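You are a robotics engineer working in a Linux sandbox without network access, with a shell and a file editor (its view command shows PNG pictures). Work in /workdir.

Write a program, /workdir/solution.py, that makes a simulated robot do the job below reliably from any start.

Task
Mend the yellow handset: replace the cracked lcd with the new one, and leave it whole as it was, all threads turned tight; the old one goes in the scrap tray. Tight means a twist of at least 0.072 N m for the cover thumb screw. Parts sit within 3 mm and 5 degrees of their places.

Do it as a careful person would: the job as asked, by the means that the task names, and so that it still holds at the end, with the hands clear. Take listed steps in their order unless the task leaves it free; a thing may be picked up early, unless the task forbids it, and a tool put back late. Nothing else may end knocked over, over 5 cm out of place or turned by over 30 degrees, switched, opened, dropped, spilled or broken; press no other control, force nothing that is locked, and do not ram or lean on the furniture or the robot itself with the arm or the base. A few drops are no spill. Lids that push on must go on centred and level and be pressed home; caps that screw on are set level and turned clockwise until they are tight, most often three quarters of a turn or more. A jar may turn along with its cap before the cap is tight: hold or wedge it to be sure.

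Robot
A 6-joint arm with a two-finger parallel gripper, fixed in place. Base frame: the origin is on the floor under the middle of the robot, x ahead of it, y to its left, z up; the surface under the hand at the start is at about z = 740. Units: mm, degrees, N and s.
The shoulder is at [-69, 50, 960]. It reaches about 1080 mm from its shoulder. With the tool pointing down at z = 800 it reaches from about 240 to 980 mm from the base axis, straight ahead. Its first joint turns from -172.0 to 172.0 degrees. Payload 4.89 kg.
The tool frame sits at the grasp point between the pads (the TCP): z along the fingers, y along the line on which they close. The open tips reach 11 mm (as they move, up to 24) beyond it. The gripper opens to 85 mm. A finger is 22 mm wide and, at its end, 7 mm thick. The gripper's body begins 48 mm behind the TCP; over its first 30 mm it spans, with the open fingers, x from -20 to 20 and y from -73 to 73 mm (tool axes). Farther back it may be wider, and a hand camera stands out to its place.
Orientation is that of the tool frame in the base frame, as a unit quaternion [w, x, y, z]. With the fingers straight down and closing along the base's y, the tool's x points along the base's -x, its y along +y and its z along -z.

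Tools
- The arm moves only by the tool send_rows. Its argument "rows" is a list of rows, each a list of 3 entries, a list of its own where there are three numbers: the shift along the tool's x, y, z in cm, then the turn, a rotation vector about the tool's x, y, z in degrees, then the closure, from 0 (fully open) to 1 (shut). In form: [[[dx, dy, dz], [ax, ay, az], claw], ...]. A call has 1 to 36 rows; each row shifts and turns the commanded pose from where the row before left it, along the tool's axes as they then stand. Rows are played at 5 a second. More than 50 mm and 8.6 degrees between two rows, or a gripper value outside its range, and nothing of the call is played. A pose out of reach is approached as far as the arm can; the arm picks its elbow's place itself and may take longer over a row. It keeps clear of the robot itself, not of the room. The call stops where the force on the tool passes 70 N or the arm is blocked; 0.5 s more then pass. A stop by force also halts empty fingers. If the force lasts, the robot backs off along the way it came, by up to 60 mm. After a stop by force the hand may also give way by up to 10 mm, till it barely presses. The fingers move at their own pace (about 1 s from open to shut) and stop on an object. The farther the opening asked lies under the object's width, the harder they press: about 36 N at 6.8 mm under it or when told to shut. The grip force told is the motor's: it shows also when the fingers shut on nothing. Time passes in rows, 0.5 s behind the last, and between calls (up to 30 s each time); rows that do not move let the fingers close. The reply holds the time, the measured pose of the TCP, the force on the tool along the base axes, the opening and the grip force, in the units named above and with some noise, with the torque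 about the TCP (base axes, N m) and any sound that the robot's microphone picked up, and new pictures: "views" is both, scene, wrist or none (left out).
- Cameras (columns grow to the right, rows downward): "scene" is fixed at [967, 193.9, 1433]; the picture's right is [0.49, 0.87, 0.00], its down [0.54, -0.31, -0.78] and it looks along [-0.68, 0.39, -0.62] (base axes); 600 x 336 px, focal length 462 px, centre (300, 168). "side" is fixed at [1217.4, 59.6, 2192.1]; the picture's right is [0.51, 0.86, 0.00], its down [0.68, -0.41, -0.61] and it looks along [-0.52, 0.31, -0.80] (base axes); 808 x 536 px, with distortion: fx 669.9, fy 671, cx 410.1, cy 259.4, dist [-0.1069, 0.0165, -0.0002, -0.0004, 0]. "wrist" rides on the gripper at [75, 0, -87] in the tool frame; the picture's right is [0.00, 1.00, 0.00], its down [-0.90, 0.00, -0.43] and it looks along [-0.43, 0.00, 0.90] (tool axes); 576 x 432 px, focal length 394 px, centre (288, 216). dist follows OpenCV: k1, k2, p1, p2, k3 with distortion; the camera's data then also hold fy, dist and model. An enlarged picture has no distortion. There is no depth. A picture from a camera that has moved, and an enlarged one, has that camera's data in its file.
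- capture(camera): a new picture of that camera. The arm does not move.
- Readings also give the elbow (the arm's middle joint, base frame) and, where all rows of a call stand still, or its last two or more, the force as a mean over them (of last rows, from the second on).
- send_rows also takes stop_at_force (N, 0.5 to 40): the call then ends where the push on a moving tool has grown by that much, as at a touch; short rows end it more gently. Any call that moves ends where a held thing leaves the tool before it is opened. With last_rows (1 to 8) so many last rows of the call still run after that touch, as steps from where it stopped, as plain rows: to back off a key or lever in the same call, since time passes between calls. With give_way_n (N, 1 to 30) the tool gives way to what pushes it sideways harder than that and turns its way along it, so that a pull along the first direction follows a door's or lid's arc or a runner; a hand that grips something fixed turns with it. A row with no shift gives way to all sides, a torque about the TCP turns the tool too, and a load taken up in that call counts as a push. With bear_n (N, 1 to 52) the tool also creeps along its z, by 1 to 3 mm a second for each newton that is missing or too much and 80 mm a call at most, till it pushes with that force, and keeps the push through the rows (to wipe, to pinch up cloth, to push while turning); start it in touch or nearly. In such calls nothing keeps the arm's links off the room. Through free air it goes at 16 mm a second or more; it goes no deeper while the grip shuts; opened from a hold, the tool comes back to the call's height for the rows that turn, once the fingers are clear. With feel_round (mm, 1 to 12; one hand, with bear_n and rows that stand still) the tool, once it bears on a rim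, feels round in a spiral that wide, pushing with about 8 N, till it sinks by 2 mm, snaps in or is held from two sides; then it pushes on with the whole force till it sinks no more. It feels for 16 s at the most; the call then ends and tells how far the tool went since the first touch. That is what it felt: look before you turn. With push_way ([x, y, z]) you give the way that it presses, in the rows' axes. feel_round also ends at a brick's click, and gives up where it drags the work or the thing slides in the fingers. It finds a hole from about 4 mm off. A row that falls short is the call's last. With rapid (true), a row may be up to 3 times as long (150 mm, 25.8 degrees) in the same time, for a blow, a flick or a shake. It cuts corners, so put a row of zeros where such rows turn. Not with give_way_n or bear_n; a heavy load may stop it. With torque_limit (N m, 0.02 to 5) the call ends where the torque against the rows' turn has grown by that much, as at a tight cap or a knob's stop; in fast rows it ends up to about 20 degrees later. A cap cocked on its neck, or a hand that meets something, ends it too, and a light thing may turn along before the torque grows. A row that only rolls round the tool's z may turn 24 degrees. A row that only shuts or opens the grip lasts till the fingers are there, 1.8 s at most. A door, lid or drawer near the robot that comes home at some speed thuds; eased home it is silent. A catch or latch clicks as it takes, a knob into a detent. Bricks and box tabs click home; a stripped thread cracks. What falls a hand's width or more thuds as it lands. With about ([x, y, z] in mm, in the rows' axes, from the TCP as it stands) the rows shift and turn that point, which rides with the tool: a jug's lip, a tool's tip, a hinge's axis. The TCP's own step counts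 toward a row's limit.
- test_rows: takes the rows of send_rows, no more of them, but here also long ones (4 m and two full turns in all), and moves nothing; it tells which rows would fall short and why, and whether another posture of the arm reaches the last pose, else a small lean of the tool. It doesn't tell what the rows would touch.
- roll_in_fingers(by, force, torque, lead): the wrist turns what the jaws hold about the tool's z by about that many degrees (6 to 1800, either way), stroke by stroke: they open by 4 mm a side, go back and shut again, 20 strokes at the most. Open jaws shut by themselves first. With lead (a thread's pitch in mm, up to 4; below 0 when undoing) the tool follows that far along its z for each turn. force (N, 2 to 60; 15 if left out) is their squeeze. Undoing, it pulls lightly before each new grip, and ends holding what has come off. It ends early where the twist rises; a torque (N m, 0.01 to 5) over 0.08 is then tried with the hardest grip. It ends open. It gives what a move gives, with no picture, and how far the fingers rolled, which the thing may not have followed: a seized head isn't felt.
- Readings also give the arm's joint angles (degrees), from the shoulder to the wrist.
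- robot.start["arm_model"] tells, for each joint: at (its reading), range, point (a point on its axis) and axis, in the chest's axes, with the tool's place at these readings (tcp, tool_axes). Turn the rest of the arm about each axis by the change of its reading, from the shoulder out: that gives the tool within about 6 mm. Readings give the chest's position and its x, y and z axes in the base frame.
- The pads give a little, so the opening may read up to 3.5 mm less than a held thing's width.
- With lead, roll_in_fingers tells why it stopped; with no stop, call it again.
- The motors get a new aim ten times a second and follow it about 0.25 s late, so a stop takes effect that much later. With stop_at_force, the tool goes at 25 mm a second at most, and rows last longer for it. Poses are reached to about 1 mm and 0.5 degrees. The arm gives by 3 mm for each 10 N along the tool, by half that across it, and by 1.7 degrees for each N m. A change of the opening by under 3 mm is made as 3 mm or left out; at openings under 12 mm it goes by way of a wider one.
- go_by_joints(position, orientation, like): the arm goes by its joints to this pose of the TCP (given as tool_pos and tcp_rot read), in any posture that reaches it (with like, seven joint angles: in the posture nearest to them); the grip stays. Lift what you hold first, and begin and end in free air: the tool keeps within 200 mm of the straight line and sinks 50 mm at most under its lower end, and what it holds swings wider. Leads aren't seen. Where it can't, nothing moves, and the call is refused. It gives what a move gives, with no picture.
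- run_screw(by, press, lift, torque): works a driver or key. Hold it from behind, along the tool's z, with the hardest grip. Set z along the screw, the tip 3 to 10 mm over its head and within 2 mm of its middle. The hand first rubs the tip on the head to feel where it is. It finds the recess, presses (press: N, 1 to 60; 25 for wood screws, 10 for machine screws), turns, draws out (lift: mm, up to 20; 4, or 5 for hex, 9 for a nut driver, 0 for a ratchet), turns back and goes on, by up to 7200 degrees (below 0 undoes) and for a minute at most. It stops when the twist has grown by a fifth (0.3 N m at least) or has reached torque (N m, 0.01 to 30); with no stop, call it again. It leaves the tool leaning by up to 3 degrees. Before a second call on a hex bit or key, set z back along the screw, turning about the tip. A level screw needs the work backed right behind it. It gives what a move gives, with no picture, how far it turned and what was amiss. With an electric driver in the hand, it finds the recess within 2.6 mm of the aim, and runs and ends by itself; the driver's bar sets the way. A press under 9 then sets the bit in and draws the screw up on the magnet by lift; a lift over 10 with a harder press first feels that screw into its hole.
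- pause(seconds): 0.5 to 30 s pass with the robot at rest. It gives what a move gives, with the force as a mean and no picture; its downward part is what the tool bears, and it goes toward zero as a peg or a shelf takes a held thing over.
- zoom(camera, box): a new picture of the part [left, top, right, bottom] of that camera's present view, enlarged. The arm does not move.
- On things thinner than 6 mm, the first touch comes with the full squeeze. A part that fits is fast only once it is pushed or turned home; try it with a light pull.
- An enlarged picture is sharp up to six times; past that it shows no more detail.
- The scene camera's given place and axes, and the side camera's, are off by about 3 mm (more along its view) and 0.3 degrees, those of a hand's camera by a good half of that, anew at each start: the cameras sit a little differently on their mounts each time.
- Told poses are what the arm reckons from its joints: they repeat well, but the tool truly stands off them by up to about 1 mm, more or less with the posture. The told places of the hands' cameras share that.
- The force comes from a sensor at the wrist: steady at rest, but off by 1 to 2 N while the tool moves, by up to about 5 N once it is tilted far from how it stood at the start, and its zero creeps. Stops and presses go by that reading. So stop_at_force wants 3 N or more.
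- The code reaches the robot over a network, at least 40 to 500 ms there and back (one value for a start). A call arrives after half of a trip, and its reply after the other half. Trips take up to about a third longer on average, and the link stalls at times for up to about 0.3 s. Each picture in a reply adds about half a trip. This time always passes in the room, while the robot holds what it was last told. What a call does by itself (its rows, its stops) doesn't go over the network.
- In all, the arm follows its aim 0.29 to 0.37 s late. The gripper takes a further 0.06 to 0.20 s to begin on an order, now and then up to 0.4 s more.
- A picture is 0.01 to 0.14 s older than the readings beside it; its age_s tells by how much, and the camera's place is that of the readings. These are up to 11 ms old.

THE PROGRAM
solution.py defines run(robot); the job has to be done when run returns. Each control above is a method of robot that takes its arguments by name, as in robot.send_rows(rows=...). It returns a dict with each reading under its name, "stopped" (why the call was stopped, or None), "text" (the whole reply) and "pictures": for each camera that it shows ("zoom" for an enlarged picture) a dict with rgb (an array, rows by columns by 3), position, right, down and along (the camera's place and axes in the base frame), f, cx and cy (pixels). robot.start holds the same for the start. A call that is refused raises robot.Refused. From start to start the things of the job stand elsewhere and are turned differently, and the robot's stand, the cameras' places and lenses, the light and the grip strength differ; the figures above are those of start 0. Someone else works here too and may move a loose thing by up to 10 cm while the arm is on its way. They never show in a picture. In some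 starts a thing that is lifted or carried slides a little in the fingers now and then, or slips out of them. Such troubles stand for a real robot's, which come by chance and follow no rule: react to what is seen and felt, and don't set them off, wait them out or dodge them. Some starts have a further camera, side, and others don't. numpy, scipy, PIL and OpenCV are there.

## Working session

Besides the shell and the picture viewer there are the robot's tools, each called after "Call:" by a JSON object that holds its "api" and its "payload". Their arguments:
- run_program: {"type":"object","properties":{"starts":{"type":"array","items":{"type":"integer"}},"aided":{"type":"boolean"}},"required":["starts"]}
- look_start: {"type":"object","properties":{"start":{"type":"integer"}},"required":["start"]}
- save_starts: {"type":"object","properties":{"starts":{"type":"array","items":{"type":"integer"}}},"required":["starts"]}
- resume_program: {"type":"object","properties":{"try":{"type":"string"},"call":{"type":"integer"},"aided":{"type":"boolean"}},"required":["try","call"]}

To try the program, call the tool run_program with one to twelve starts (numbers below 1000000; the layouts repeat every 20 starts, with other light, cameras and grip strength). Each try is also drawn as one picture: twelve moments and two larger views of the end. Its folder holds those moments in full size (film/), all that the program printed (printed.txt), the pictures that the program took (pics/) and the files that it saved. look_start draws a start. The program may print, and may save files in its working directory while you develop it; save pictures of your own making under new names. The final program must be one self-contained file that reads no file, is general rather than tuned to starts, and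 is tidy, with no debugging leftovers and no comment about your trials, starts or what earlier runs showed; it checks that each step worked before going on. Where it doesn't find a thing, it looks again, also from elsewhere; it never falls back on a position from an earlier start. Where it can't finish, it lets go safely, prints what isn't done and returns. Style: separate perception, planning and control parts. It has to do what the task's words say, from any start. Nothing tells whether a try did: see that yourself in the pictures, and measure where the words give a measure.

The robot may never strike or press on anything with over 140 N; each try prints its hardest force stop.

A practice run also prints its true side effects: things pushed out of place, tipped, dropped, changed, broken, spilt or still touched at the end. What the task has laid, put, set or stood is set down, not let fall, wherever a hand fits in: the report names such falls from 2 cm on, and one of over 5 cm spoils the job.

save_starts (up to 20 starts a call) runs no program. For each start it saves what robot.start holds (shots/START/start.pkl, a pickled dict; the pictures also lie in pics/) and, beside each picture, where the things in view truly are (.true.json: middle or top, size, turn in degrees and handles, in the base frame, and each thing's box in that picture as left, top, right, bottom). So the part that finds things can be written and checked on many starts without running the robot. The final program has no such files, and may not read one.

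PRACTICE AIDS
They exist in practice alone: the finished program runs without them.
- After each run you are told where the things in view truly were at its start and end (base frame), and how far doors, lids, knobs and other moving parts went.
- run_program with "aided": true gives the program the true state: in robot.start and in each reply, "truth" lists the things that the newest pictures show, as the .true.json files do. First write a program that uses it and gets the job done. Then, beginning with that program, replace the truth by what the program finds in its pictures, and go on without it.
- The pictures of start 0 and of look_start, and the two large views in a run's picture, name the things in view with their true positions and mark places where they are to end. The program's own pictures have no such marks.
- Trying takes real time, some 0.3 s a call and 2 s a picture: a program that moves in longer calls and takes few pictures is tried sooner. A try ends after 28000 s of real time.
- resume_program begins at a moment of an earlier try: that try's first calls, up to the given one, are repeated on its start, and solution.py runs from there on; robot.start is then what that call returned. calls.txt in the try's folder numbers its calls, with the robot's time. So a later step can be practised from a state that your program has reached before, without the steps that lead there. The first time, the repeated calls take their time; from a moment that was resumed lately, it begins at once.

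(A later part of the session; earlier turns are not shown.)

```bash
cd /workdir; cat dev/src/c_perception.py
```

```text
# ======================================================================================
# Perception
# ======================================================================================

Fit = namedtuple("Fit", "pose support seen")

# How far a fit may stray from its first guess: three shifts, three turns in the thing's frame.
SAME_PLANE = (20, 20, 0.02, 0.01, 0.01, 20)
LEVEL = (20, 20, 4, 0.3, 0.3, 20)
ANY_POSE = (20, 20, 20, 30, 30, 20)


def chroma(rgb):
    logs = np.log(rgb + 8.0)
    return logs[..., [0, 2]] - logs[..., [1]]


def table_tint(rgb):
    """The table's colour, as ratios to green, in a picture that shows much of it."""
    soft = cv2.blur(rgb, (5, 5))[::3, ::3].reshape(-1, 3).astype(np.float32)
    tints = chroma(soft[soft[:, 1] > 50])
    tint = np.array([0.08, -0.21])
    for radius in (0.12, 0.1, 0.07, 0.05, 0.04):
        near = np.linalg.norm(tints - tint, axis=1) < radius
        if near.any():
            tint = np.median(tints[near], axis=0)
    return tint


def camera_pose(picture):
    pose = shift(*picture["position"])
    axes = np.array([picture["right"], picture["down"], picture["along"]], float).T
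    pose[:3, :3] = Rotation.from_matrix(axes).as_matrix()
    return pose


class View:
    """A picture, balanced so that the table is grey, with the camera that took it."""

    def __init__(self, picture, pose, tint):
        self.pose, self.tint = pose, tint
        self.tool = None    # for the hand's camera: where the tool was
        self.focal = np.array([picture["f"], picture.get("fy") or picture["f"]])
        self.centre = np.array([picture["cx"], picture["cy"]]) - 0.5
        dist = picture.get("dist")
        self.radial = (0, 0, 0) if dist is None else (dist[0], dist[1], dist[4])
        gains = np.exp(-np.array([tint[0], 0, tint[1]]))
        balanced = (picture["rgb"] + 8.0) * gains - 8.0
        self.rgb = cv2.GaussianBlur(balanced.clip(0).astype(np.float32), (0, 0), 0.8)
        self.clear = np.zeros(self.rgb.shape[:2], np.uint8)
        self.clear[2:-2, 2:-2] = 1

    def project(self, points, camera=None):
        camera = self.pose if camera is None else camera
        local = (points - camera[:3, 3]) @ camera[:3, :3]
        flat = local[..., :2] / np.maximum(local[..., 2:], 1.0)
        r2 = np.minimum((flat ** 2).sum(-1, keepdims=True), 1.5)
        k1, k2, k3 = self.radial
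        pixels = flat * (1 + r2 * (k1 + r2 * (k2 + r2 * k3))) * self.focal + self.centre
        return pixels.clip(-3000, 3000)

    def shows(self, point, radius):
        """Whether all the level square around a point is in sight."""
        ticks = np.linspace(-radius, radius, 5)
        return bool(self.sample(self.clear, point + lattice(ticks, ticks, [0])[None]).all())

    def hide_fingers(self, gap):
        sections = finger_sections(gap)
        for side in (1, -1):
            rings = [lattice([-half - 1, half + 1], [side * (inner - 1.5), side * (outer + 3)], [z + 1])
                     for z, half, inner, outer in sections]
            for lower, upper in zip(rings, rings[1:]):
                pixels = self.project(apply(self.tool, np.r_[lower, upper]))
                cv2.fillConvexPoly(self.clear, cv2.convexHull(pixels.round().astype(np.int32)), 0)

    def sample(self, image, points, how=cv2.INTER_NEAREST):
        """The image at a two-dimensional array of points in the base frame; 0 outside."""
        return cv2.remap(image, self.project(points).astype(np.float32), None, how)

    @cached_property
    def colours(self):
        """The colour class of each pixel; 0 where the picture is hidden."""
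        a, b = np.moveaxis(chroma(self.rgb), -1, 0)
        light = self.rgb[..., 1]
        tan = (np.hypot(a, b) < 0.085) & (self.clear > 0) & (light > 35)
        table = np.median(light[tan]) if tan.mean() > 0.02 else np.median(light)
        rules = [(self.clear == 0, 0),
                 ((a > 0.55) | ((a > 0.3) & (b > 0.05)), RED),
                 ((b < -0.3) & (a > -0.15) & (a < 0.27) & (a < -0.4 * b), YELLOW),
                 ((a > 0.1) & (b < 0.05), ORANGE),
                 ((a < -0.18) & (b < 0.07), GREEN),
                 ((b > 0.38) & (a + b > -0.1), BLUE),
                 (a < -0.28, CYAN),
                 (tan & (light > 0.4 * table), TABLE),
                 (light < 0.55 * table, DARK),
                 ((b - a > 0.1) & (b < 0.38), GREY)]
        return np.select(*zip(*rules), OTHER).astype(np.uint16)


def search(view, thing, centre, radius, most=3, least=0.6):
    """Level poses within radius of centre (at its height) where the thing's colours match."""
    step = 2.0
    inner = int(radius / step)
    outer = inner + int((np.hypot(*thing.size[:2]) / 2 + 32) / step)
    ticks = np.arange(-outer, outer + 1) * step
    grid = lattice(ticks, ticks, [thing.face]).reshape(len(ticks), len(ticks), 3)
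    from_above = view.sample(view.colours, grid + centre)
    window = np.arange(-inner, inner + 1) * step
    within = np.hypot(window[:, None], window) <= radius
    found = []
    for yaw in range(0, 360, 6):
        frame = level(centre, yaw)
        turning = cv2.getRotationMatrix2D((outer, outer), -yaw, 1.0)
        colours = cv2.warpAffine(from_above, turning, from_above.shape, flags=cv2.INTER_NEAREST)
        score = 0.0
        for classes, rectangles in thing.patches:
            sums = cv2.integral((colours & classes > 0).astype(np.uint8))
            hits = area = 0
            for bounds in rectangles:
                x0, x1, y0, y1 = np.round(np.array(bounds) / step).astype(int) + (0, 1, 0, 1)
                at = [[sums[outer - inner + x:outer + inner + x + 1, outer - inner + y:outer + inner + y + 1]
                       for y in (y0, y1)] for x in (x0, x1)]
                hits = hits + at[1][1] - at[1][0] - at[0][1] + at[0][0]
                area += (x1 - x0) * (y1 - y0)
            score = score + np.log(hits.astype(np.float32) / area + 0.01)
        score = np.exp(score / len(thing.patches)) * within
        for _ in range(most):
            i, j = np.unravel_index(score.argmax(), score.shape)
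            found.append((score[i, j], frame @ shift(window[i], window[j])))
            score[max(0, i - 15):i + 15, max(0, j - 15):j + 15] = 0
    best, apart = [], 0.7 * thing.size[0]
    for score, pose in sorted(found, key=lambda entry: -entry[0]):
        if score >= least and all(np.linalg.norm(place_of(pose) - place_of(p)) > apart for p in best):
            best.append(pose)
    return best[:most]


def match_edges(view, edges, pose, reach):
    """Seek the edges within reach of where the pose puts them.

    Returns the model points that were found, their pixels, the directions across them (scaled
    to give mm), and the number of points that the view could have shown.
    """
    points = apply(pose, edges.points)
    normals = edges.normals @ pose[:3, :3].T
    rays = view.pose[:3, 3] - points
    height = rays @ pose[:3, 2]
    wall_seen = edges.walls * (rays * normals).sum(1) / np.maximum(height, 1.0)
    offsets = np.linspace(-reach - 1, reach + 1, 61)
    lines = points[:, None] + offsets[:, None] * normals[:, None]
    usable = (view.sample(view.clear, lines).min(1) > 0) & (height > 0) & (wall_seen < 0.35)

    profiles = (view.sample(view.rgb, lines, cv2.INTER_LINEAR) * edges.mixes[:, None]).sum(-1)
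    pixels = view.project(points)
    along = view.project(points + np.cross(pose[:3, 2], normals)) - pixels
    across = np.c_[along[:, 1], -along[:, 0]] / (np.linalg.norm(along, axis=1, keepdims=True) + 1e-9)
    scale = ((view.project(points + normals) - pixels) * across).sum(1)
    usable &= np.abs(scale) > 0.2
    if not usable.any():
        return points[:0], pixels[:0], pixels[:0], 0

    spacing = offsets[1] - offsets[0]
    span = int(np.clip(round(1.0 / np.median(np.abs(scale[usable])) / spacing), 1, 12))
    drops = profiles[:, :-2 * span] - profiles[:, 2 * span:]
    drops = cv2.blur(drops, (span | 1, 1))
    middle = offsets[span:-span]
    peaks = np.zeros(drops.shape, bool)
    peaks[:, 1:-1] = (drops[:, 1:-1] >= drops[:, :-2]) & (drops[:, 1:-1] > drops[:, 2:])
    merit = np.sqrt(drops.clip(0)) * peaks * np.exp(-0.5 * (middle / reach) ** 2)
    rows, best = np.arange(len(points)), merit.argmax(1).clip(1, len(middle) - 2)
    before, peak, after = (drops[rows, best + i] for i in (-1, 0, 1))
    offset = middle[best] + 0.5 * spacing * (before - after) / np.minimum(before - 2 * peak + after, -1e-6)
    found = usable & (merit.max(1) > 0) & (peak > 4.0)
    targets = view.project(points[found] + offset[found, None] * normals[found])
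    return edges.points[found], targets, across[found] / scale[found, None], int(usable.sum())


def least_misses(misses, state, sigma, noise):
    """Robust Gauss-Newton steps on misses(state), with a prior of width sigma about zero."""
    for _ in range(4):
        miss = misses(state)
        slopes = np.array([misses(state + 0.01 * unit) - miss for unit in np.eye(len(state))]).T / 0.01
        weights = (noise * (1 + (miss / noise) ** 2)) ** -2
        normal = slopes.T @ (slopes * weights[:, None]) + np.diag(sigma ** -2)
        state = state - np.linalg.solve(normal, slopes.T @ (weights * miss) + state / sigma ** 2)
    return state


def edge_misses(views, matches, pose, correction=np.eye(4)):
    return np.concatenate([
        ((view.project(apply(pose, points), view.pose @ correction) - targets) * across).sum(1)
        for view, (points, targets, across, _) in zip(views, matches)])


def fit(thing, guess, views, slack, reaches=(5, 4, 3, 2, 1.2, 0.8)):
    """Fit a thing's edges to the views. The support is the share of the edges in sight that
    were found where they belong; seen is the share of all its edges that were in sight."""
    state = np.zeros(6)
    for reach in reaches:
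        matches = [match_edges(view, thing.edges, guess @ nudge(state), reach) for view in views]
        state = least_misses(lambda step: edge_misses(views, matches, guess @ nudge(step)),
                             state, np.array(slack, float), 0.4 * reach)
    pose = guess @ nudge(state)
    in_sight = sum(match[3] for match in matches)
    pixel = np.concatenate([np.linalg.norm(match[2], axis=1) for match in matches])
    agreeing = (np.abs(edge_misses(views, matches, pose)) < np.maximum(0.5, 0.8 * pixel)).sum()
    return Fit(pose, agreeing / max(in_sight, 1), in_sight / len(views) / len(thing.edges.points))


def calibrate(thing, guess, poses, views):
    """From a level thing's poses as each view saw it, find its true pose and the correction
    of the hand camera's told place that makes the views agree. The guess gives its height."""
    matches = [match_edges(view, thing.edges, pose, 0.8) for view, pose in zip(views, poses)]
    sigma = np.array([20, 20, 0.05, 0.03, 0.03, 20, 2, 2, 3, 0.2, 0.2, 0.2])
    state = np.zeros(12)
    for noise in (10, 3, 1, 0.3):
        state = least_misses(
            lambda step: edge_misses(views, matches, guess @ nudge(step[:6]), nudge(step[6:])),
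            state, sigma, noise)
    return guess @ nudge(state[:6]), nudge(state[6:])


def merit(found):
    return found.support * min(1.0, found.seen / 0.35)


def has_sticker(pose, views):
    """Whether an LCD bears the green sticker that only the new one has."""
    spot = apply(pose, lattice(np.linspace(-8, -1, 4), np.linspace(-3.5, 3.5, 4), [NEW_LCD.face]))
    return max(np.mean(view.sample(view.colours, spot[None]) == GREEN) for view in views) > 0.3


def best_fit(thing, guesses, views, slack):
    """The best of the fits from several guesses, or None if none of them is convincing."""
    if thing is COVER:
        guesses = [guess @ spin(z=turn) for guess in guesses for turn in (0, 180)]
    fits = [fit(thing, guess, views, slack) for guess in guesses]
    if thing in LCDS:
        fits = [found for found in fits if has_sticker(found.pose, views) == (thing is NEW_LCD)]
    found = max(fits, key=merit, default=None)
    return found if found is not None and merit(found) > 0.6 else None


def offset(thing, pose, other):
    """How far the thing's corners lie apart in two poses, at most: sideways and in height."""
    apart = apply(pose, thing.corners) - apply(other, thing.corners)
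    return np.hypot(apart[:, 0], apart[:, 1]).max(), np.abs(apart[:, 2]).max()


def fit_held(thing, held, view):
    """A held thing's pose in the tool's frame. It may have slid, but lies midway between the pads."""
    if thing in LCDS:       # their grey outline is easily mistaken for what lies behind it
        thing = replace(thing, edges=Edges(*(column[thing.edges.walls == 0] for column in thing.edges)))
    found = fit(thing, view.tool @ held, [view], SAME_PLANE)
    slack = (10, 0.3, 5, 0.1, 15, 0.3) if abs(held[1, 1]) > 0.7 else (0.3, 10, 5, 15, 0.1, 0.3)
    slides = [(0, 0, 0)] if found.support > 0.8 else itertools.product((0, -6, 6), (0, 4), (0, -10, 10))
    slid = max((fit(thing, view.tool @ shift(x, 0, z) @ spin(y=pitch) @ held, [view], slack)
                for x, z, pitch in slides), key=merit)
    if slid.support > max(0.75, found.support + 0.05):
        found = slid
    if found.support > 0.55:
        held = inv(view.tool) @ found.pose
    return shift(y=-held[1, 3]) @ held


def stereo_guesses(thing, rough, table, views):
    """First guesses for a thing that may lie higher than was thought, or aslant."""
    return [guess for height, view in itertools.product((0, 7, 14, 22, 32, 42), views)
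            for guess in search(view, thing, (*rough[:2, 3], table + height), 30, most=1, least=0.3)]


# A screw mirrors what is around it, so it is told by the run of its edges alone.

Sighting = namedtuple("Sighting", "score centre axis")      # middle of the head; from tip to head
EDGE_BINS = 12


def edge_maps(view, scale, tolerance):
    """For each direction, how clearly an edge runs that way within a tolerance of each pixel.
    The scale is in pixels a mm."""
    logs = np.log(view.rgb + 8.0)
    length, width, half = 0.7 * scale, max(0.8, 0.13 * scale), int(1.8 * scale)
    y, x = np.mgrid[-half:half + 1, -half:half + 1]
    powers = []
    for angle in np.arange(EDGE_BINS) * np.pi / EDGE_BINS:
        along, across = x * np.cos(angle) + y * np.sin(angle), y * np.cos(angle) - x * np.sin(angle)
        kernel = across * np.exp(-0.5 * ((along / length) ** 2 + (across / width) ** 2))
        powers.append(np.square(cv2.filter2D(logs, -1, kernel / np.abs(kernel).sum())).mean(-1))
    strongest = np.max(powers, axis=0)
    clearness = powers / (strongest + 4 * np.median(strongest) + 1e-12)
    disc = cv2.getStructuringElement(cv2.MORPH_ELLIPSE, (2 * int(tolerance * scale) + 1,) * 2)
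    blur = max(0.5, 0.4 * tolerance * scale)
    return np.array([cv2.GaussianBlur(cv2.dilate(each, disc), (0, 0), blur) * view.clear for each in clearness])


def screw_edges(axis, eye):
    """The edges of a screw as seen from a direction, those of its shank last: points, measured
    from the middle of its head; their directions; and how many of them are on the head."""
    side = np.cross(axis, eye)
    side /= np.linalg.norm(side) + 1e-9
    front, facing = np.cross(side, axis), axis @ eye
    angles = (np.arange(20) + 0.5) * np.pi / 10
    ring = np.outer(np.cos(angles), side) + np.outer(np.sin(angles), front)
    tangents = np.cross(axis, ring)
    edges = [(4.4 * end * axis + 7.4 * out, tangent) for end in (1, -1) for out, tangent in zip(ring, tangents)
             if end * facing > 0.1 or out @ front > 0]
    edges += [(along * axis + 7.4 * out, axis) for along in (-3.3, -1.1, 1.1, 3.3) for out in (side, -side)]
    edges += [(along * axis + 7.4 * out, axis) for along in (-2, 2) for out in ring[[2, 4, 5, 7]]]     # knurls
    on_head = len(edges)
    hidden = 7.4 * facing / (front @ eye + 1e-9)     # so much of the shank lies behind the head
    edges += [(1.8 * out - (4.5 + far) * axis, axis) for far in (1, 2.3, 3.6, 5) for out in (side, -side) if far > hidden]
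    edges += [(1.2 * ring[i] - 11 * axis, tangents[i]) for i in range(10, 20, 3) if hidden < 6]
    return *map(np.array, zip(*edges)), on_head


def screw_scores(view, centres, axes, tolerance):
    """How well a screw fits a narrow view, for each axis at each centre: about 1 at best."""
    middle = centres.mean(0)
    eye = place_of(view.pose) - middle
    scale = view.focal[0] / np.linalg.norm(eye)
    maps = edge_maps(view, scale, tolerance) - 0.5
    pixels = view.project(centres)
    limits = np.array(view.clear.shape[::-1]) - 1
    scores = []
    for axis in axes:
        points, runs, on_head = screw_edges(axis, eye / np.linalg.norm(eye))
        at = view.project(middle + points)
        runs = view.project(middle + points + runs) - at
        lengths = np.linalg.norm(runs, axis=1)
        bins = np.round(np.arctan2(runs[:, 1], runs[:, 0]) / np.pi * EDGE_BINS).astype(int) % EDGE_BINS
        x, y = np.moveaxis((pixels[:, None] + at - view.project(middle)).round().astype(int).clip(0, limits), -1, 0)
        scores.append(0.5 + maps[bins, y, x] @ lengths / lengths[:on_head].sum())
    colourless = np.linalg.norm(chroma(view.rgb) - (-0.04, 0.1), axis=-1) < 0.28
    share = view.sample(cv2.blur(colourless.astype(np.float32), (int(11 * scale),) * 2), centres[None])[0]
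    return np.array(scores) * np.minimum(1.0, share / 0.7)


def directions(slants, spacing):
    """Unit vectors at these angles from the vertical, about so many degrees apart."""
    return np.array([(np.sin(slant) * np.cos(heading), np.sin(slant) * np.sin(heading), np.cos(slant))
                     for slant in np.radians(slants)
                     for heading in np.linspace(0, 2 * np.pi, int(360 * np.sin(slant) / spacing) + 1, False)])


def best_screw(views, centres, axes, tolerance):
    scores = np.mean([screw_scores(view, centres, axes, tolerance) for view in views], axis=0)
    i, j = np.unravel_index(scores.argmax(), scores.shape)
    return Sighting(scores[i, j], centres[j], axes[i])


def seek_screw(view, centres):
    """The likeliest of these places for the head of a screw that has come to rest."""
    return best_screw([view], centres, directions((0, LEANING, 90, 180), 15), 0.6)


def fit_screw(views, rough):
    """From close views of a place: how well a screw fits there, and its pose, with y level."""
    ticks = np.arange(-6, 6.1)
    first = best_screw(views, rough + lattice(ticks, ticks, ticks), directions(range(0, 181, 12), 12), 0.5)
    axes, ticks = directions(np.arange(0, 181, 2.0), 2.5), np.arange(-1.2, 1.3, 0.2)
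    axes = axes[axes @ first.axis > np.cos(np.radians(12))]
    _, centre, (x, y, z) = best_screw(views, first.centre + lattice(ticks, ticks, ticks), axes, 0.15)
    heading, slant = np.degrees([np.arctan2(y, x), np.arccos(z)])
    return first.score, level(centre, heading) @ spin(y=slant) @ shift(z=-SCREW_HEAD)


class Cameras:
    """Takes pictures and turns them into views."""

    def __init__(self, robot, arm):
        self.robot, self.arm = robot, arm
        pictures = robot.start["pictures"]
        self.fixed = [name for name in pictures if name != "wrist"]
        self.mount = inv(arm.tool) @ camera_pose(pictures["wrist"])     # of the hand camera
        self.tint = None    # of the table in the hand camera, once it has seen plenty of it

    def view(self, camera="wrist"):
        if camera != "wrist":
            picture = self.robot.capture(camera=camera)["pictures"][camera]
            return View(picture, camera_pose(picture), table_tint(picture["rgb"]))
        return self.from_hand(self.arm.picture())

    def from_hand(self, picture):
        tint = table_tint(picture["rgb"]) if self.tint is None else self.tint
        view = View(picture, self.arm.tool @ self.mount, tint)
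        view.tool = self.arm.tool
        view.hide_fingers(self.arm.gap)
        return view

    def enlarged(self, view, point, radius):
        """What lies within a radius of a point in the hand camera's present view."""
        half = radius * view.focal[0] / np.linalg.norm(place_of(view.pose) - point)
        size = view.clear.shape[::-1]
        middle = view.project(point).clip(half, np.array(size) - half)
        box = np.r_[middle - half, middle + half].round().astype(int).tolist()
        return self.from_hand(self.robot.zoom(camera="wrist", box=box)["pictures"]["zoom"])
```

```bash
cd /workdir; cat dev/src/d_planning.py dev/src/e_control.py
```

```text
# ======================================================================================
# Planning
# ======================================================================================

HEADROOM = 7.0      # between what is carried and what it passes over
HOVER = 30.0        # from where the hand makes its last approach
MOST_LEAN = 36.0    # of the hand, from straight down
FLUSH = 2.1         # a thing that is seen within this of a height lies there

Grip = namedtuple("Grip", "tool width opening")     # the tool's pose in the thing's frame


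class Kinematics:
    """Tells which poses the arm reaches in its present posture, and with which joint angles."""

    def __init__(self, start, tool):
        model = start["arm_model"]
        chest = np.array(start["chest axes"], float)
        self.points = np.array(model["point"]) @ chest + start["chest position"]
        self.axes = np.array(model["axis"]) @ chest
        self.home, self.tool = np.array(model["at"], float), tool
        margins = np.array([3, 3, -1, 8, 3, 3, 5])
        self.low, self.high = np.array(model["range"], float).T + [margins, -margins]
        self.low[1] = -7.0      # an upper arm that leans farther back meets the robot's stand

    def bearing(self, tool):
        x, y, _ = place_of(tool) - self.points[0]
        return np.degrees(np.arctan2(y, x))

    def forward(self, joints):
        """The tool's pose, and the points and axes of the joints."""
        motion, points, axes = np.eye(4), [], []
        for point, axis, angle in zip(self.points, self.axes, joints - self.home):
            points.append(apply(motion, point))
            axes.append(motion[:3, :3] @ axis)
            motion = motion @ shift(*point) @ spin(*(axis * angle)) @ shift(*-point)
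        return motion @ self.tool, np.array(points), np.array(axes)

    def solve(self, tool):
        lever = 300.0
        joints = self.home.copy()
        swing = wrap(self.bearing(tool) - self.bearing(self.tool))
        joints[[0, 6]] += swing, swing - yaw_of(tool) + yaw_of(self.tool)
        for _ in range(20):
            pose, points, axes = self.forward(joints)
            error = np.r_[place_of(tool) - place_of(pose), lever * np.radians(turn_of(tool @ inv(pose)))]
            if np.linalg.norm(error) < 0.5:
                joints[6] = wrap(joints[6])
                return joints if np.all((joints > self.low) & (joints < self.high)) else None
            slopes = np.c_[np.cross(axes, place_of(pose) - points), lever * axes].T
            step = np.degrees(slopes.T @ np.linalg.solve(slopes @ slopes.T + 25 * np.eye(6), error))
            joints += step / max(1.0, np.abs(step).max() / 20)
        return None

    def reaches(self, *tools, elbow=0.0):
        """Whether all the poses are reached with the elbow bent by at least so much."""
        return all(joints is not None and joints[3] >= elbow for joints in map(self.solve, tools))

    def with_roll(self, point, roll):
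        """The tool straight down at a point, with its last joint at the given angle."""
        for yaw in (0, 180):
            joints = self.solve(level(point, yaw) @ DOWN)
            if joints is not None:
                return level(point, yaw + joints[6] - roll) @ DOWN
        raise Failure("a place that has to be worked at is out of reach")


@lru_cache
def hand_points(*gaps):
    """Points that fill the fingers at these gaps and cover the underside of hand and camera."""
    points = [lattice([-20, 0, 20], np.linspace(-73, 73, 15), [-48]),
              lattice([55, 75, 95], [-25, 0, 25], [-76]), lattice([105], [-25, 0, 25], [-98])]
    for gap in gaps:
        sections = finger_sections(gap)
        for height in (0, 3, 6, 10, 15, 20, 26, 32, 38, 45, 52):
            z = sections[0, 0] - height
            half, inner, outer = (np.interp(-z, -sections[:, 0], column) for column in sections.T[1:])
            ys = np.linspace(inner, outer, 3)
            points.append(lattice(np.linspace(-half, half, 7), np.r_[ys, -ys], [z]))
    return np.concatenate(points)


def usual_grip(thing, turn, along=0.0):
    width = thing.size[1]
    tool = shift(along, 0, thing.bite + tip_reach(width)) @ spin(z=turn) @ DOWN
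    return Grip(tool, width, width + 11)


def grip_choices(thing, to_seat):
    """Ways to take a flat thing by two opposite sides, each with a cost. Those to_seat leave
    the fingers room in the handset."""
    length, width, height = thing.size
    turns = (0, 180) if to_seat or length > 70 else (0, 90, 180, 270)
    alongs = (0, -4, 4) if to_seat else (0, -4, 4, -8, 8, -13, 13, -18, 18, -26, 26, -35, 35, -45, 45)
    pitches = (0,) if to_seat else (0, -10, 10, -20, 20, -30, 30)
    bites = {thing.bite} | {b for b in (-4, -2, 0, 0.7, 1.5, 2.5) if b > thing.bite or not to_seat}
    pad = lattice(np.arange(-10.5, 11), [0], np.arange(0.25, 16, 0.5))
    for turn, along, pitch, bite in itertools.product(turns, alongs, pitches, bites):
        across, side = (width, length) if turn % 180 == 0 else (length, width)
        tips = shift(along, 0, bite) @ spin(y=pitch)
        x, _, z = apply(tips, pad).T
        contact = 0.5 * np.sum((np.abs(x) < side / 2) & (z > 0) & (z < min(height, 11)))
        if contact < 40:
            continue
        cost = 0.3 * abs(along) + 0.2 * abs(pitch) + 0.3 * abs(bite - thing.bite) \
            + 0.15 * max(0, 90 - contact) + (2 if turn % 180 else 0)
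        tool = spin(z=turn) @ tips @ shift(z=tip_reach(across)) @ DOWN
        yield cost, Grip(tool, across, across + 11)
        yield cost + 3, Grip(tool, across, across + 6)


def turning_grips(screw, slant, goal, clearance):
    """Ways to take a fallen screw across its head so that the hand can turn it from its slant
    to the goal, each with a cost. There the fingertips must be so much higher than its lowest point."""
    width = screw.size[1]
    core = lattice([0], [0], np.arange(SCREW_SHANK + 0.25, screw.size[2], 0.5))
    ups = np.array([spin(y=angle)[2, :3] for angle in (slant, goal)]).T
    floors = (screw.hull @ ups).min(0) + (0.8, clearance)
    for lean in np.linspace(-MOST_LEAN, MOST_LEAN, 19):
        steepest = max(abs(lean), abs(lean - slant + goal))
        frame = shift(z=SCREW_HEAD) @ spin(y=lean - slant)
        for x, depth in itertools.product(range(-12, 13), np.arange(0, 10, 0.5)) if steepest <= MOST_LEAN else ():
            tips = frame @ shift(x, 0, -depth)
            along, _, up = apply(inv(tips), core).T
            contact = 0.5 * np.sum((np.abs(along) < 10.5) & (up > 0.5))
            spare = (apply(tips, [(-11, 0, 0), (11, 0, 0)]) @ ups - floors).min()
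            if contact >= 4.5 and spare >= 0:
                for turn in (0, 180):
                    tool = tips @ shift(z=tip_reach(width)) @ spin(z=turn) @ DOWN
                    yield 0.1 * steepest - min(contact, 7.5) - min(spare, 1.0), Grip(tool, width, width + 11)


def plain_grips(screw, pose):
    """Ways to take a fallen screw from straight above, however it lies, each with a cost."""
    head = apply(pose, (0, 0, SCREW_HEAD))
    for yaw, x, depth in itertools.product(range(0, 360, 15), (0, -3, 3, -6, 6), (3.5, 5.5, 2)):
        askew = abs(spin(z=yaw)[:3, 1] @ pose[:3, 2])
        width = screw.size[1] + 8 * askew
        tool = level(head, yaw) @ shift(x, 0, tip_reach(width) - depth) @ DOWN
        cost = 0.3 * abs(x) + abs(depth - 3.5) + 6 * min(askew, 1.3 - askew)
        yield cost, Grip(inv(pose) @ tool, width, width + 7)


class Bench:
    """What is known of the workplace, and the plans that follow from it."""

    CELL = 4.0
    XS, YS = np.arange(-400, 401, CELL), np.arange(-320, 121, CELL)

    def __init__(self, kinematics, handset):
        self.kinematics, self.handset = kinematics, handset
        self.poses = {thing: self.seat(thing) for thing in (*SCREWS, *LAYERS, OLD_LCD)}
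        self.cells = apply(handset, lattice(self.XS, self.YS, [0])).reshape(len(self.XS), -1, 3)
        self.bare = np.zeros(self.cells.shape[:2], bool)

    @property
    def table(self):
        return self.handset[2, 3]

    def seat(self, thing):
        return self.handset @ shift(*thing.seat)

    def in_seat(self, thing, pose, sideways=2.0, height=FLUSH):
        apart = offset(thing, pose, self.seat(thing))
        return apart[0] < sideways and apart[1] < height

    def in_tray(self, pose):
        corners = apply(inv(self.poses[TRAY]) @ pose, OLD_LCD.corners)
        return np.all(np.abs(corners[:, :2]) < np.array(TRAY.size[:2]) / 2) and corners[:, 2].min() < TRAY_FLOOR + 5

    def on_jig(self, thing):
        """Whether a thing lies on the jig, or right beside it."""
        x, y, _ = np.abs(apply(inv(self.handset) @ self.poses[thing], thing.outline)).T
        return np.maximum(x - 88, y - 42).min() < 15

    def within_workplace(self, pose):
        """The things of this job lie neither on the leaflet nor in the next workplace."""
        x, y, _ = place_of(inv(self.handset) @ pose)
        return abs(x) < 440 and -330 < y < 250

    def note_bare_table(self, view):
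        self.bare |= view.sample(view.colours, self.cells) == TABLE

    def note_obstacle(self, pose, radius):
        self.bare &= np.linalg.norm(self.cells[..., :2] - pose[:2, 3], axis=-1) > radius

    def solids(self, without=None):
        """All known obstacles, as frames with a box in each."""
        found = [(self.handset, box) for box in JIG_BOXES]
        found += [(self.handset, (x - 3.5, x + 3.5, -3.5, 3.5, 0, POST_TOP)) for x in POSTS]
        return found + [(pose, box) for thing, pose in self.poses.items() if thing is not without
                        for box in thing.solids]

    def toward_leaflet(self, points):
        """The nearest y at which the leaflet's foot could stand without touching the points."""
        _, y, z = apply(inv(self.handset), points).T
        return (y - LEAFLET_SLOPE * z).max()

    def room(self, points, without=None):
        """How much room the points have to the sides; negative if they run into something."""
        if points[:, 2].min() < self.table - 0.2:
            return -1.0
        known = [self.toward_leaflet(apply(pose, thing.hull)) for thing, pose in self.poses.items()]
        least = max(LEAFLET_FOOT, *known) - self.toward_leaflet(points)
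        for frame, box in self.solids(without):
            local = apply(inv(frame), points)
            low, high = np.array(box[::2]), np.array(box[1::2])
            outside = np.maximum(low - local, local - high)[local[:, 2] < high[2] + 0.5]
            least = min(least, outside[:, :2].max(1).min(initial=np.inf))
        return least

    def ceiling(self, start, end, radius, without=None):
        """The height of the tallest thing near the straight way between two poses."""
        way = np.linspace(place_of(start), place_of(end), 25)
        top = self.table + 15
        for frame, box in self.solids(without):
            local = apply(inv(frame), way)[:, :2]
            if np.maximum(box[0:4:2] - local, local - box[1:4:2]).max(1).min() < radius:
                top = max(top, apply(frame, lattice(box[:2], box[2:4], box[4:]))[:, 2].max())
        return top

    def floor_under(self, points, without=None):
        """The height of the table, or of what stands level on it, at each of the points."""
        heights = np.full(len(points), self.table)
        for frame, (x0, x1, y0, y1, _, top) in self.solids(without):
            x, y, _ = apply(inv(frame), points).T
            over = (x > x0) & (x < x1) & (y > y0) & (y < y1)
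            heights[over] = np.maximum(heights[over], frame[2, 3] + top)
        return heights

    def resting_places(self, screw, point, radius):
        """Where around a point the head of a fallen screw may lie."""
        ticks = np.arange(-radius, radius + 0.1)
        places = point + lattice(ticks, ticks, [0]) @ self.handset[:3, :3].T
        places[:, 2] = self.floor_under(places, without=screw) + 7
        other = next(apply(self.poses[other], (0, 0, SCREW_HEAD)) for other in SCREWS if other is not screw)
        return places[np.linalg.norm((places - other)[:, :2], axis=1) > 12]

    def settled(self, screw, pose):
        """A screw that is seen about as low as what lies under it is taken to rest on that."""
        hull = apply(pose, screw.hull)
        gap = hull[:, 2].min() - self.floor_under(apply(pose, [(0, 0, SCREW_HEAD)]), without=screw)[0]
        return raised(pose, -gap) if abs(gap) < 1.5 else pose

    def fits(self, thing, grip, pose):
        """Whether the hand can come to, and go from, a grip on the thing in that pose."""
        tool = pose @ grip.tool
        return self.room(apply(tool, hand_points(grip.width, grip.opening)), without=thing) > 1.5 \
            and self.kinematics.reaches(tool, tool @ shift(z=-HOVER), raised(tool, 60))

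    def plan_turn(self, screw, hole):
        """A grip on a fallen screw and a place for it that is a step nearer to upright in its
        hole: from its top onto its side, from there onto its tip and rim, and then into the hole."""
        pose = self.poses[screw]
        slant = slant_of(pose)
        if slant < 2 * MOST_LEAN - 4:
            goal, clearance, point = 0.0, 5.0, hole + (0, 0, 2.5)
        else:
            goal, clearance = (LEANING + 2, 0.8) if slant < 2 * MOST_LEAN + LEANING else (slant - 70, -3.0)
            point = place_of(self.plan_spot(screw, inv(usual_grip(screw, 0).tool), pose))
            point[2] += max(0.0, -clearance) + 0.5 - apply(spin(y=goal), screw.hull)[:, 2].min()
        rolls = range(0, 360, 45) if tilt_of(pose) < 8 else (0,)
        places = [level(point, heading) @ spin(y=goal) for heading in range(0, 360, 20)]
        grips = sorted(turning_grips(screw, slant, goal, clearance), key=lambda choice: choice[0])
        for (_, grip), roll in itertools.product(grips[:400], rolls):
            if self.fits(screw, grip, pose @ spin(z=roll)):
                yaw = yaw_of(pose @ spin(z=roll) @ grip.tool)
                places.sort(key=lambda place: abs(wrap(yaw_of(place @ grip.tool) - yaw))
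                            - 200 * (place @ grip.tool)[:3, 2] @ self.handset[:3, 1])
                for place in places:
                    if self.fits(screw, grip, place):
                        return pose @ spin(z=roll), grip, place
        return None

    def plan_plain_grip(self, screw):
        choices = sorted(plain_grips(screw, self.poses[screw]), key=lambda choice: choice[0])
        return next((grip for _, grip in choices if self.fits(screw, grip, self.poses[screw])), None)

    def plan_grip(self, thing, pose, yaw, to_seat=False):
        """The best grip on a thing for a hand that now has this yaw, or None."""
        def effort(grip):
            tool = pose @ grip.tool
            return 0.1 * tilt_of(tool) + 0.005 * abs(wrap(yaw_of(tool) - yaw))

        def feasible(grip):
            tool = pose @ grip.tool
            needed = [tool, tool @ shift(z=-HOVER)] + [self.seat(thing) @ grip.tool] * to_seat
            return tilt_of(tool) < MOST_LEAN + 2 and self.kinematics.reaches(*needed)

        if self.in_seat(thing, pose, 3.0, 3.5):
            choices = [(0, usual_grip(thing, turn)) for turn in (0, 180)]
        else:
            choices = []
            for cost, grip in grip_choices(thing, to_seat):
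                room = self.room(apply(pose @ grip.tool, hand_points(grip.width, grip.opening)), without=thing)
                if room > 1.0:
                    choices.append((cost + 2 * max(0.0, 4 - room), grip))
        choices.sort(key=lambda choice: choice[0] + effort(choice[1]))
        return next((grip for _, grip in choices if feasible(grip)), None)

    def footprints(self, solids, thing, margins):
        """The cells where the thing, lying along the handset, comes within margins of the solids."""
        taken = np.zeros(self.bare.shape, np.uint8)
        for frame, (x0, x1, y0, y1, _, _) in solids:
            x, y, _ = np.moveaxis(apply(inv(frame), self.cells), -1, 0)
            taken |= (x > x0) & (x < x1) & (y > y0) & (y < y1)
        return self.widened(taken, thing, margins)

    def widened(self, cells, thing, margins):
        extent = [int((size + 2 * margin) / self.CELL) | 1 for size, margin in zip(thing.size, margins)]
        return cv2.dilate(cells, np.ones(extent, np.uint8)) > 0

    def plan_spot(self, thing, held, near):
        """A free, level place for a thing that is held so in the tool's frame: close to where it
        is, and with little to carry it over."""
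        margins = np.array([12 if thing.size[0] > 70 else 26, 26])
        unknown = cv2.morphologyEx((~self.bare).astype(np.uint8), cv2.MORPH_OPEN, np.ones((3, 3)))
        unknown[[0, -1]] = unknown[:, [0, -1]] = 1
        free = ~(self.widened(unknown, thing, margins) | self.footprints(self.solids(thing), thing, margins + 12))
        loose = [(pose, box) for other, pose in self.poses.items() for box in other.solids
                 if other is not thing and not self.on_jig(other)]
        under = self.footprints(loose, thing, (4, 4))
        here = np.unravel_index(np.linalg.norm(self.cells - place_of(near), axis=-1).argmin(), free.shape)
        ends = np.argwhere(free)[::3]
        ways = np.linspace(np.broadcast_to(here, ends.shape), ends, 20).round().astype(int)
        costs = np.linalg.norm(ends - here, axis=1) * (1 + 4 * under[ways[..., 0], ways[..., 1]].mean(0))
        yaws = sorted((yaw_of(self.handset) + turn for turn in (0, 180)),
                      key=lambda yaw: abs(wrap(yaw - yaw_of(near))))
        for (i, j), yaw in itertools.product(ends[np.argsort(costs)], yaws):
            spot = level(self.cells[i, j], yaw)
            if self.kinematics.reaches(spot @ inv(held), raised(spot @ inv(held), 130), elbow=30):
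                return spot
        raise Failure(f"there is no free spot for the {thing.name}")

    def plan_scrap_place(self, held, yaw):
        """Where in the tray the held LCD goes; it leans only if the tray is hard to reach."""
        tray, hand = self.poses[TRAY], hand_points(40, 52)
        shifts = sorted(itertools.product((0, -10, 10, -20, 20), repeat=2), key=lambda s: np.hypot(*s))
        turns = sorted((0, 90, 180, 270), key=lambda turn: abs(wrap(yaw_of(tray) + turn - yaw)))
        outward = spin(z=self.kinematics.bearing(tray))
        for lean, (x, y), turn in itertools.product((0, 6, 12, 18), shifts, turns):
            place = shift(*apply(tray, (x, y, TRAY_FLOOR))) @ outward @ spin(y=-lean) \
                @ inv(outward) @ spin(z=yaw_of(tray) + turn)
            points = np.r_[apply(place, OLD_LCD.corners), apply(place @ inv(held), hand)]
            lift = self.table + TRAY_FLOOR - points[:, 2].min()
            tool = raised(place, lift) @ inv(held)
            if self.room(points + (0, 0, lift + 1), without=OLD_LCD) > 4 \
                    and self.kinematics.reaches(tool, raised(tool, 60)):
                return raised(place, lift)
        raise Failure("there is no place in the scrap tray that the hand can reach")


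def plan_look(kinematics, point, height, yaw, sideways=0.0, bench=None):
    """A tool pose from which the hand camera has the point in the middle of its picture,
    with a yaw as near to the given one as the arm and the leaflet allow."""
    for share, turn in itertools.product((1, 0.8, 1.4, 2), (0, 30, -30, 60, -60, 90, -90, 135, -135, 180)):
        ahead = 75 - 0.45 * (share * height + 87)
        tool = level(point, yaw + turn) @ shift(ahead, sideways, share * height) @ DOWN
        if (bench is None or bench.toward_leaflet([place_of(tool)]) < LEAFLET_FOOT - 60) and kinematics.reaches(tool):
            return tool
    return None


# ======================================================================================
# Control
# ======================================================================================

# Paces, in mm a row.
BRISK, STEADY, SLOW, CREEP = 45.0, 20.0, 4.0, 1.0

# How close the arm is to get, in mm.
ROUGHLY, CLOSELY = 2.0, 1.0

# Sideways offsets to try, one after another, where something catches.
DITHER = [(radius * np.cos(angle), radius * np.sin(angle))
          for radius, count in ((0, 1), (0.7, 5), (1.4, 7))
          for angle in np.arange(count) * 2 * np.pi / count + radius]


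class Dropped(Setback):
    """What the fingers held has left them."""


class Arm:
    """Moves the arm by rows. These are relative, so it keeps track of the pose it has asked for."""

    def __init__(self, robot):
        self.robot = robot
        self.holding = None     # the width of what is in the fingers
        self.popped = False     # whether something was heard to come out of its clips
        self.note(robot.start)
        self.kinematics = Kinematics(robot.start, self.tool)
        self.aim = self.tool
        self.claw = 1 - min(self.gap, FULL_GAP) / FULL_GAP

    def note(self, reply):
        w, x, y, z = reply["tcp_rot"]
        self.reply, self.tool = reply, shift(*reply["tool_pos"])
        self.tool[:3, :3] = Rotation.from_quat([x, y, z, w]).as_matrix()
        self.gap, self.joints = reply["finger_gap"], np.array(reply["joint angles"])
        self.popped |= "heard: pop" in reply["text"]
        return reply["stopped"]

    def row_to(self, pose):
        """Move the aim to a pose by one row, rounded as the arm rounds it."""
        step = inv(self.aim) @ pose
        move, turn = (place_of(step) / 10).round(2), turn_of(step).round(1)
        self.aim = self.aim @ shift(*(10 * move)) @ spin(*turn)
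        return [move.tolist(), turn.tolist(), self.claw]

    def follow(self, poses, **options):
        """Play a row to each pose in turn; returns why the arm stopped, if it did."""
        for first in range(0, len(poses), 36):
            rows = [self.row_to(pose) for pose in poses[first:first + 36]]
            stopped = self.note(self.robot.send_rows(rows=rows, **options))
            if stopped:
                self.aim = self.tool
            if self.holding and self.gap < self.holding - 4:
                self.holding = None
                raise Dropped("it slipped out of the fingers")
            if stopped:
                return stopped
        return None

    def picture(self):
        """A picture from the hand camera, together with a fresh reading of the tool's pose."""
        self.follow([self.aim], views="wrist")
        return self.reply["pictures"]["wrist"]

    def way_to(self, target, pace, start=None):
        """Poses along the straight way, turning the way round that the last joint allows."""
        start = self.aim if start is None else start
        turn = wrap(yaw_of(target) - yaw_of(start))
        if abs(turn) > 3:
            here, there = self.kinematics.solve(start), self.kinematics.solve(target)
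            if there is None:
                raise Setback("a pose is out of reach")
            change = there - (self.joints if here is None else here)
            turn += 360 * round((change[0] - change[6] - turn) / 360)
        lean = turn_of(inv(start) @ spin(z=-turn) @ target)
        move = place_of(target) - place_of(start)
        count = int(max(np.linalg.norm(move) / pace, (abs(turn) + np.linalg.norm(lean)) / 8.4)) + 1
        bearing = shift(*-place_of(start)) @ start
        return [shift(*(place_of(start) + share * move)) @ spin(z=share * turn) @ bearing @ spin(*(share * lean))
                for share in np.arange(1, count + 1) / count]

    def go(self, *targets, pace=BRISK, within=ROUGHLY):
        """Go through free air to each target in turn, and make up for falling short of the last."""
        for _ in range(4):
            way = [self.aim]
            for target in targets:
                way += self.way_to(target, pace, way[-1])
            stopped = self.follow(way[1:])
            if stopped:
                raise Setback(f"the arm was stopped on its way ({stopped})")
            rest = inv(self.tool) @ way[-1]
            miss = max(np.linalg.norm(place_of(rest)), 1.5 * np.linalg.norm(turn_of(rest)))
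            if miss < within:
                return
            self.aim, targets = self.tool, targets[-1:]
        if miss > ROUGHLY:
            raise Setback("the arm does not get to where it is sent")

    def rise(self, height, pace=STEADY):
        self.go(raised(self.aim, height), pace=pace)

    def feel(self, move, force, creep=6.0):
        """Shift by a vector, the last part of it at a creep. True if something was touched."""
        length = np.linalg.norm(move)
        start, unit = self.aim, np.array(move) / length
        middle = shift(*(unit * max(0.0, length - creep))) @ start
        way = self.way_to(middle, SLOW) + self.way_to(shift(*move) @ start, CREEP, middle)
        if not self.follow(way, stop_at_force=force):
            return False
        on_line = shift(*(unit * ((place_of(self.tool) - place_of(start)) @ unit))) @ start
        if np.linalg.norm(place_of(on_line) - place_of(self.tool)) < 2.5:
            self.aim = on_line
        return True

    def lower_to(self, height, force, creep=6.0):
        return self.feel((0, 0, min(height - self.aim[2, 3], -0.5)), force, creep)

    def draw_up_to(self, height):
        """Draw the load straight up; where it catches, try again a little to the side."""
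        line = self.aim
        for x, y in DITHER:
            if x or y:
                self.follow([shift(x, y, 0) @ at_height(line, self.aim[2, 3] - 0.5)])
            if not self.feel((0, 0, max(0.5, height - self.aim[2, 3])), force=4.5, creep=40):
                return True
        return False

    def feel_in(self, target):
        """Lower the load into a close fit; where it meets a rim, try again a little to the side.
        True if it came to rest with the tool at the target's height."""
        above, height = self.aim[2, 3], target[2, 3]
        for x, y in DITHER[:1] + DITHER:
            self.go(shift(x, y, 0) @ at_height(target, above), pace=SLOW, within=CLOSELY)
            if not self.lower_to(height - 4, force=4, creep=40):
                return False
            if self.tool[2, 3] < height + 1.9:
                return True
            above = self.tool[2, 3] + 2.5
            self.go(at_height(self.aim, above))
        return False

    def press(self, force):
        self.follow([self.aim] * 10, bear_n=force)
        self.aim = self.tool

    def jaws(self, gap):
        self.holding = None
        self.claw = float(np.clip(1 - gap / FULL_GAP, 0, 1))
        self.follow([self.aim])

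    def grasp(self, width, squeeze, within=2.5):
        """Shut the fingers to squeeze mm under a thing's width. True if they found it."""
        self.jaws(width - squeeze)
        if abs(self.gap - width) < within:
            self.holding = self.gap
        return self.holding is not None

    def roll_to(self, angle, lead=0.0, **options):
        """Turn the last joint to an angle, advancing by lead mm for each turn clockwise as seen
        from above. True if something stopped it."""
        turn = angle - self.joints[6]
        turns = np.linspace(0, turn, int(abs(turn) / 23) + 2)[1:]
        way = [self.aim @ shift(z=lead * by / 360) @ spin(z=by) for by in turns]
        return bool(self.follow(way, rapid=bool(abs(turn) > 8.4), **options))

    @property
    def twist(self):
        """The torque on the tool about the vertical."""
        return self.reply["torque"][2]

    def resting_twist(self):
        readings = []
        for _ in range(3):
            self.note(self.robot.pause(seconds=0.5))
            readings.append(self.twist)
        return float(np.mean(readings))
```

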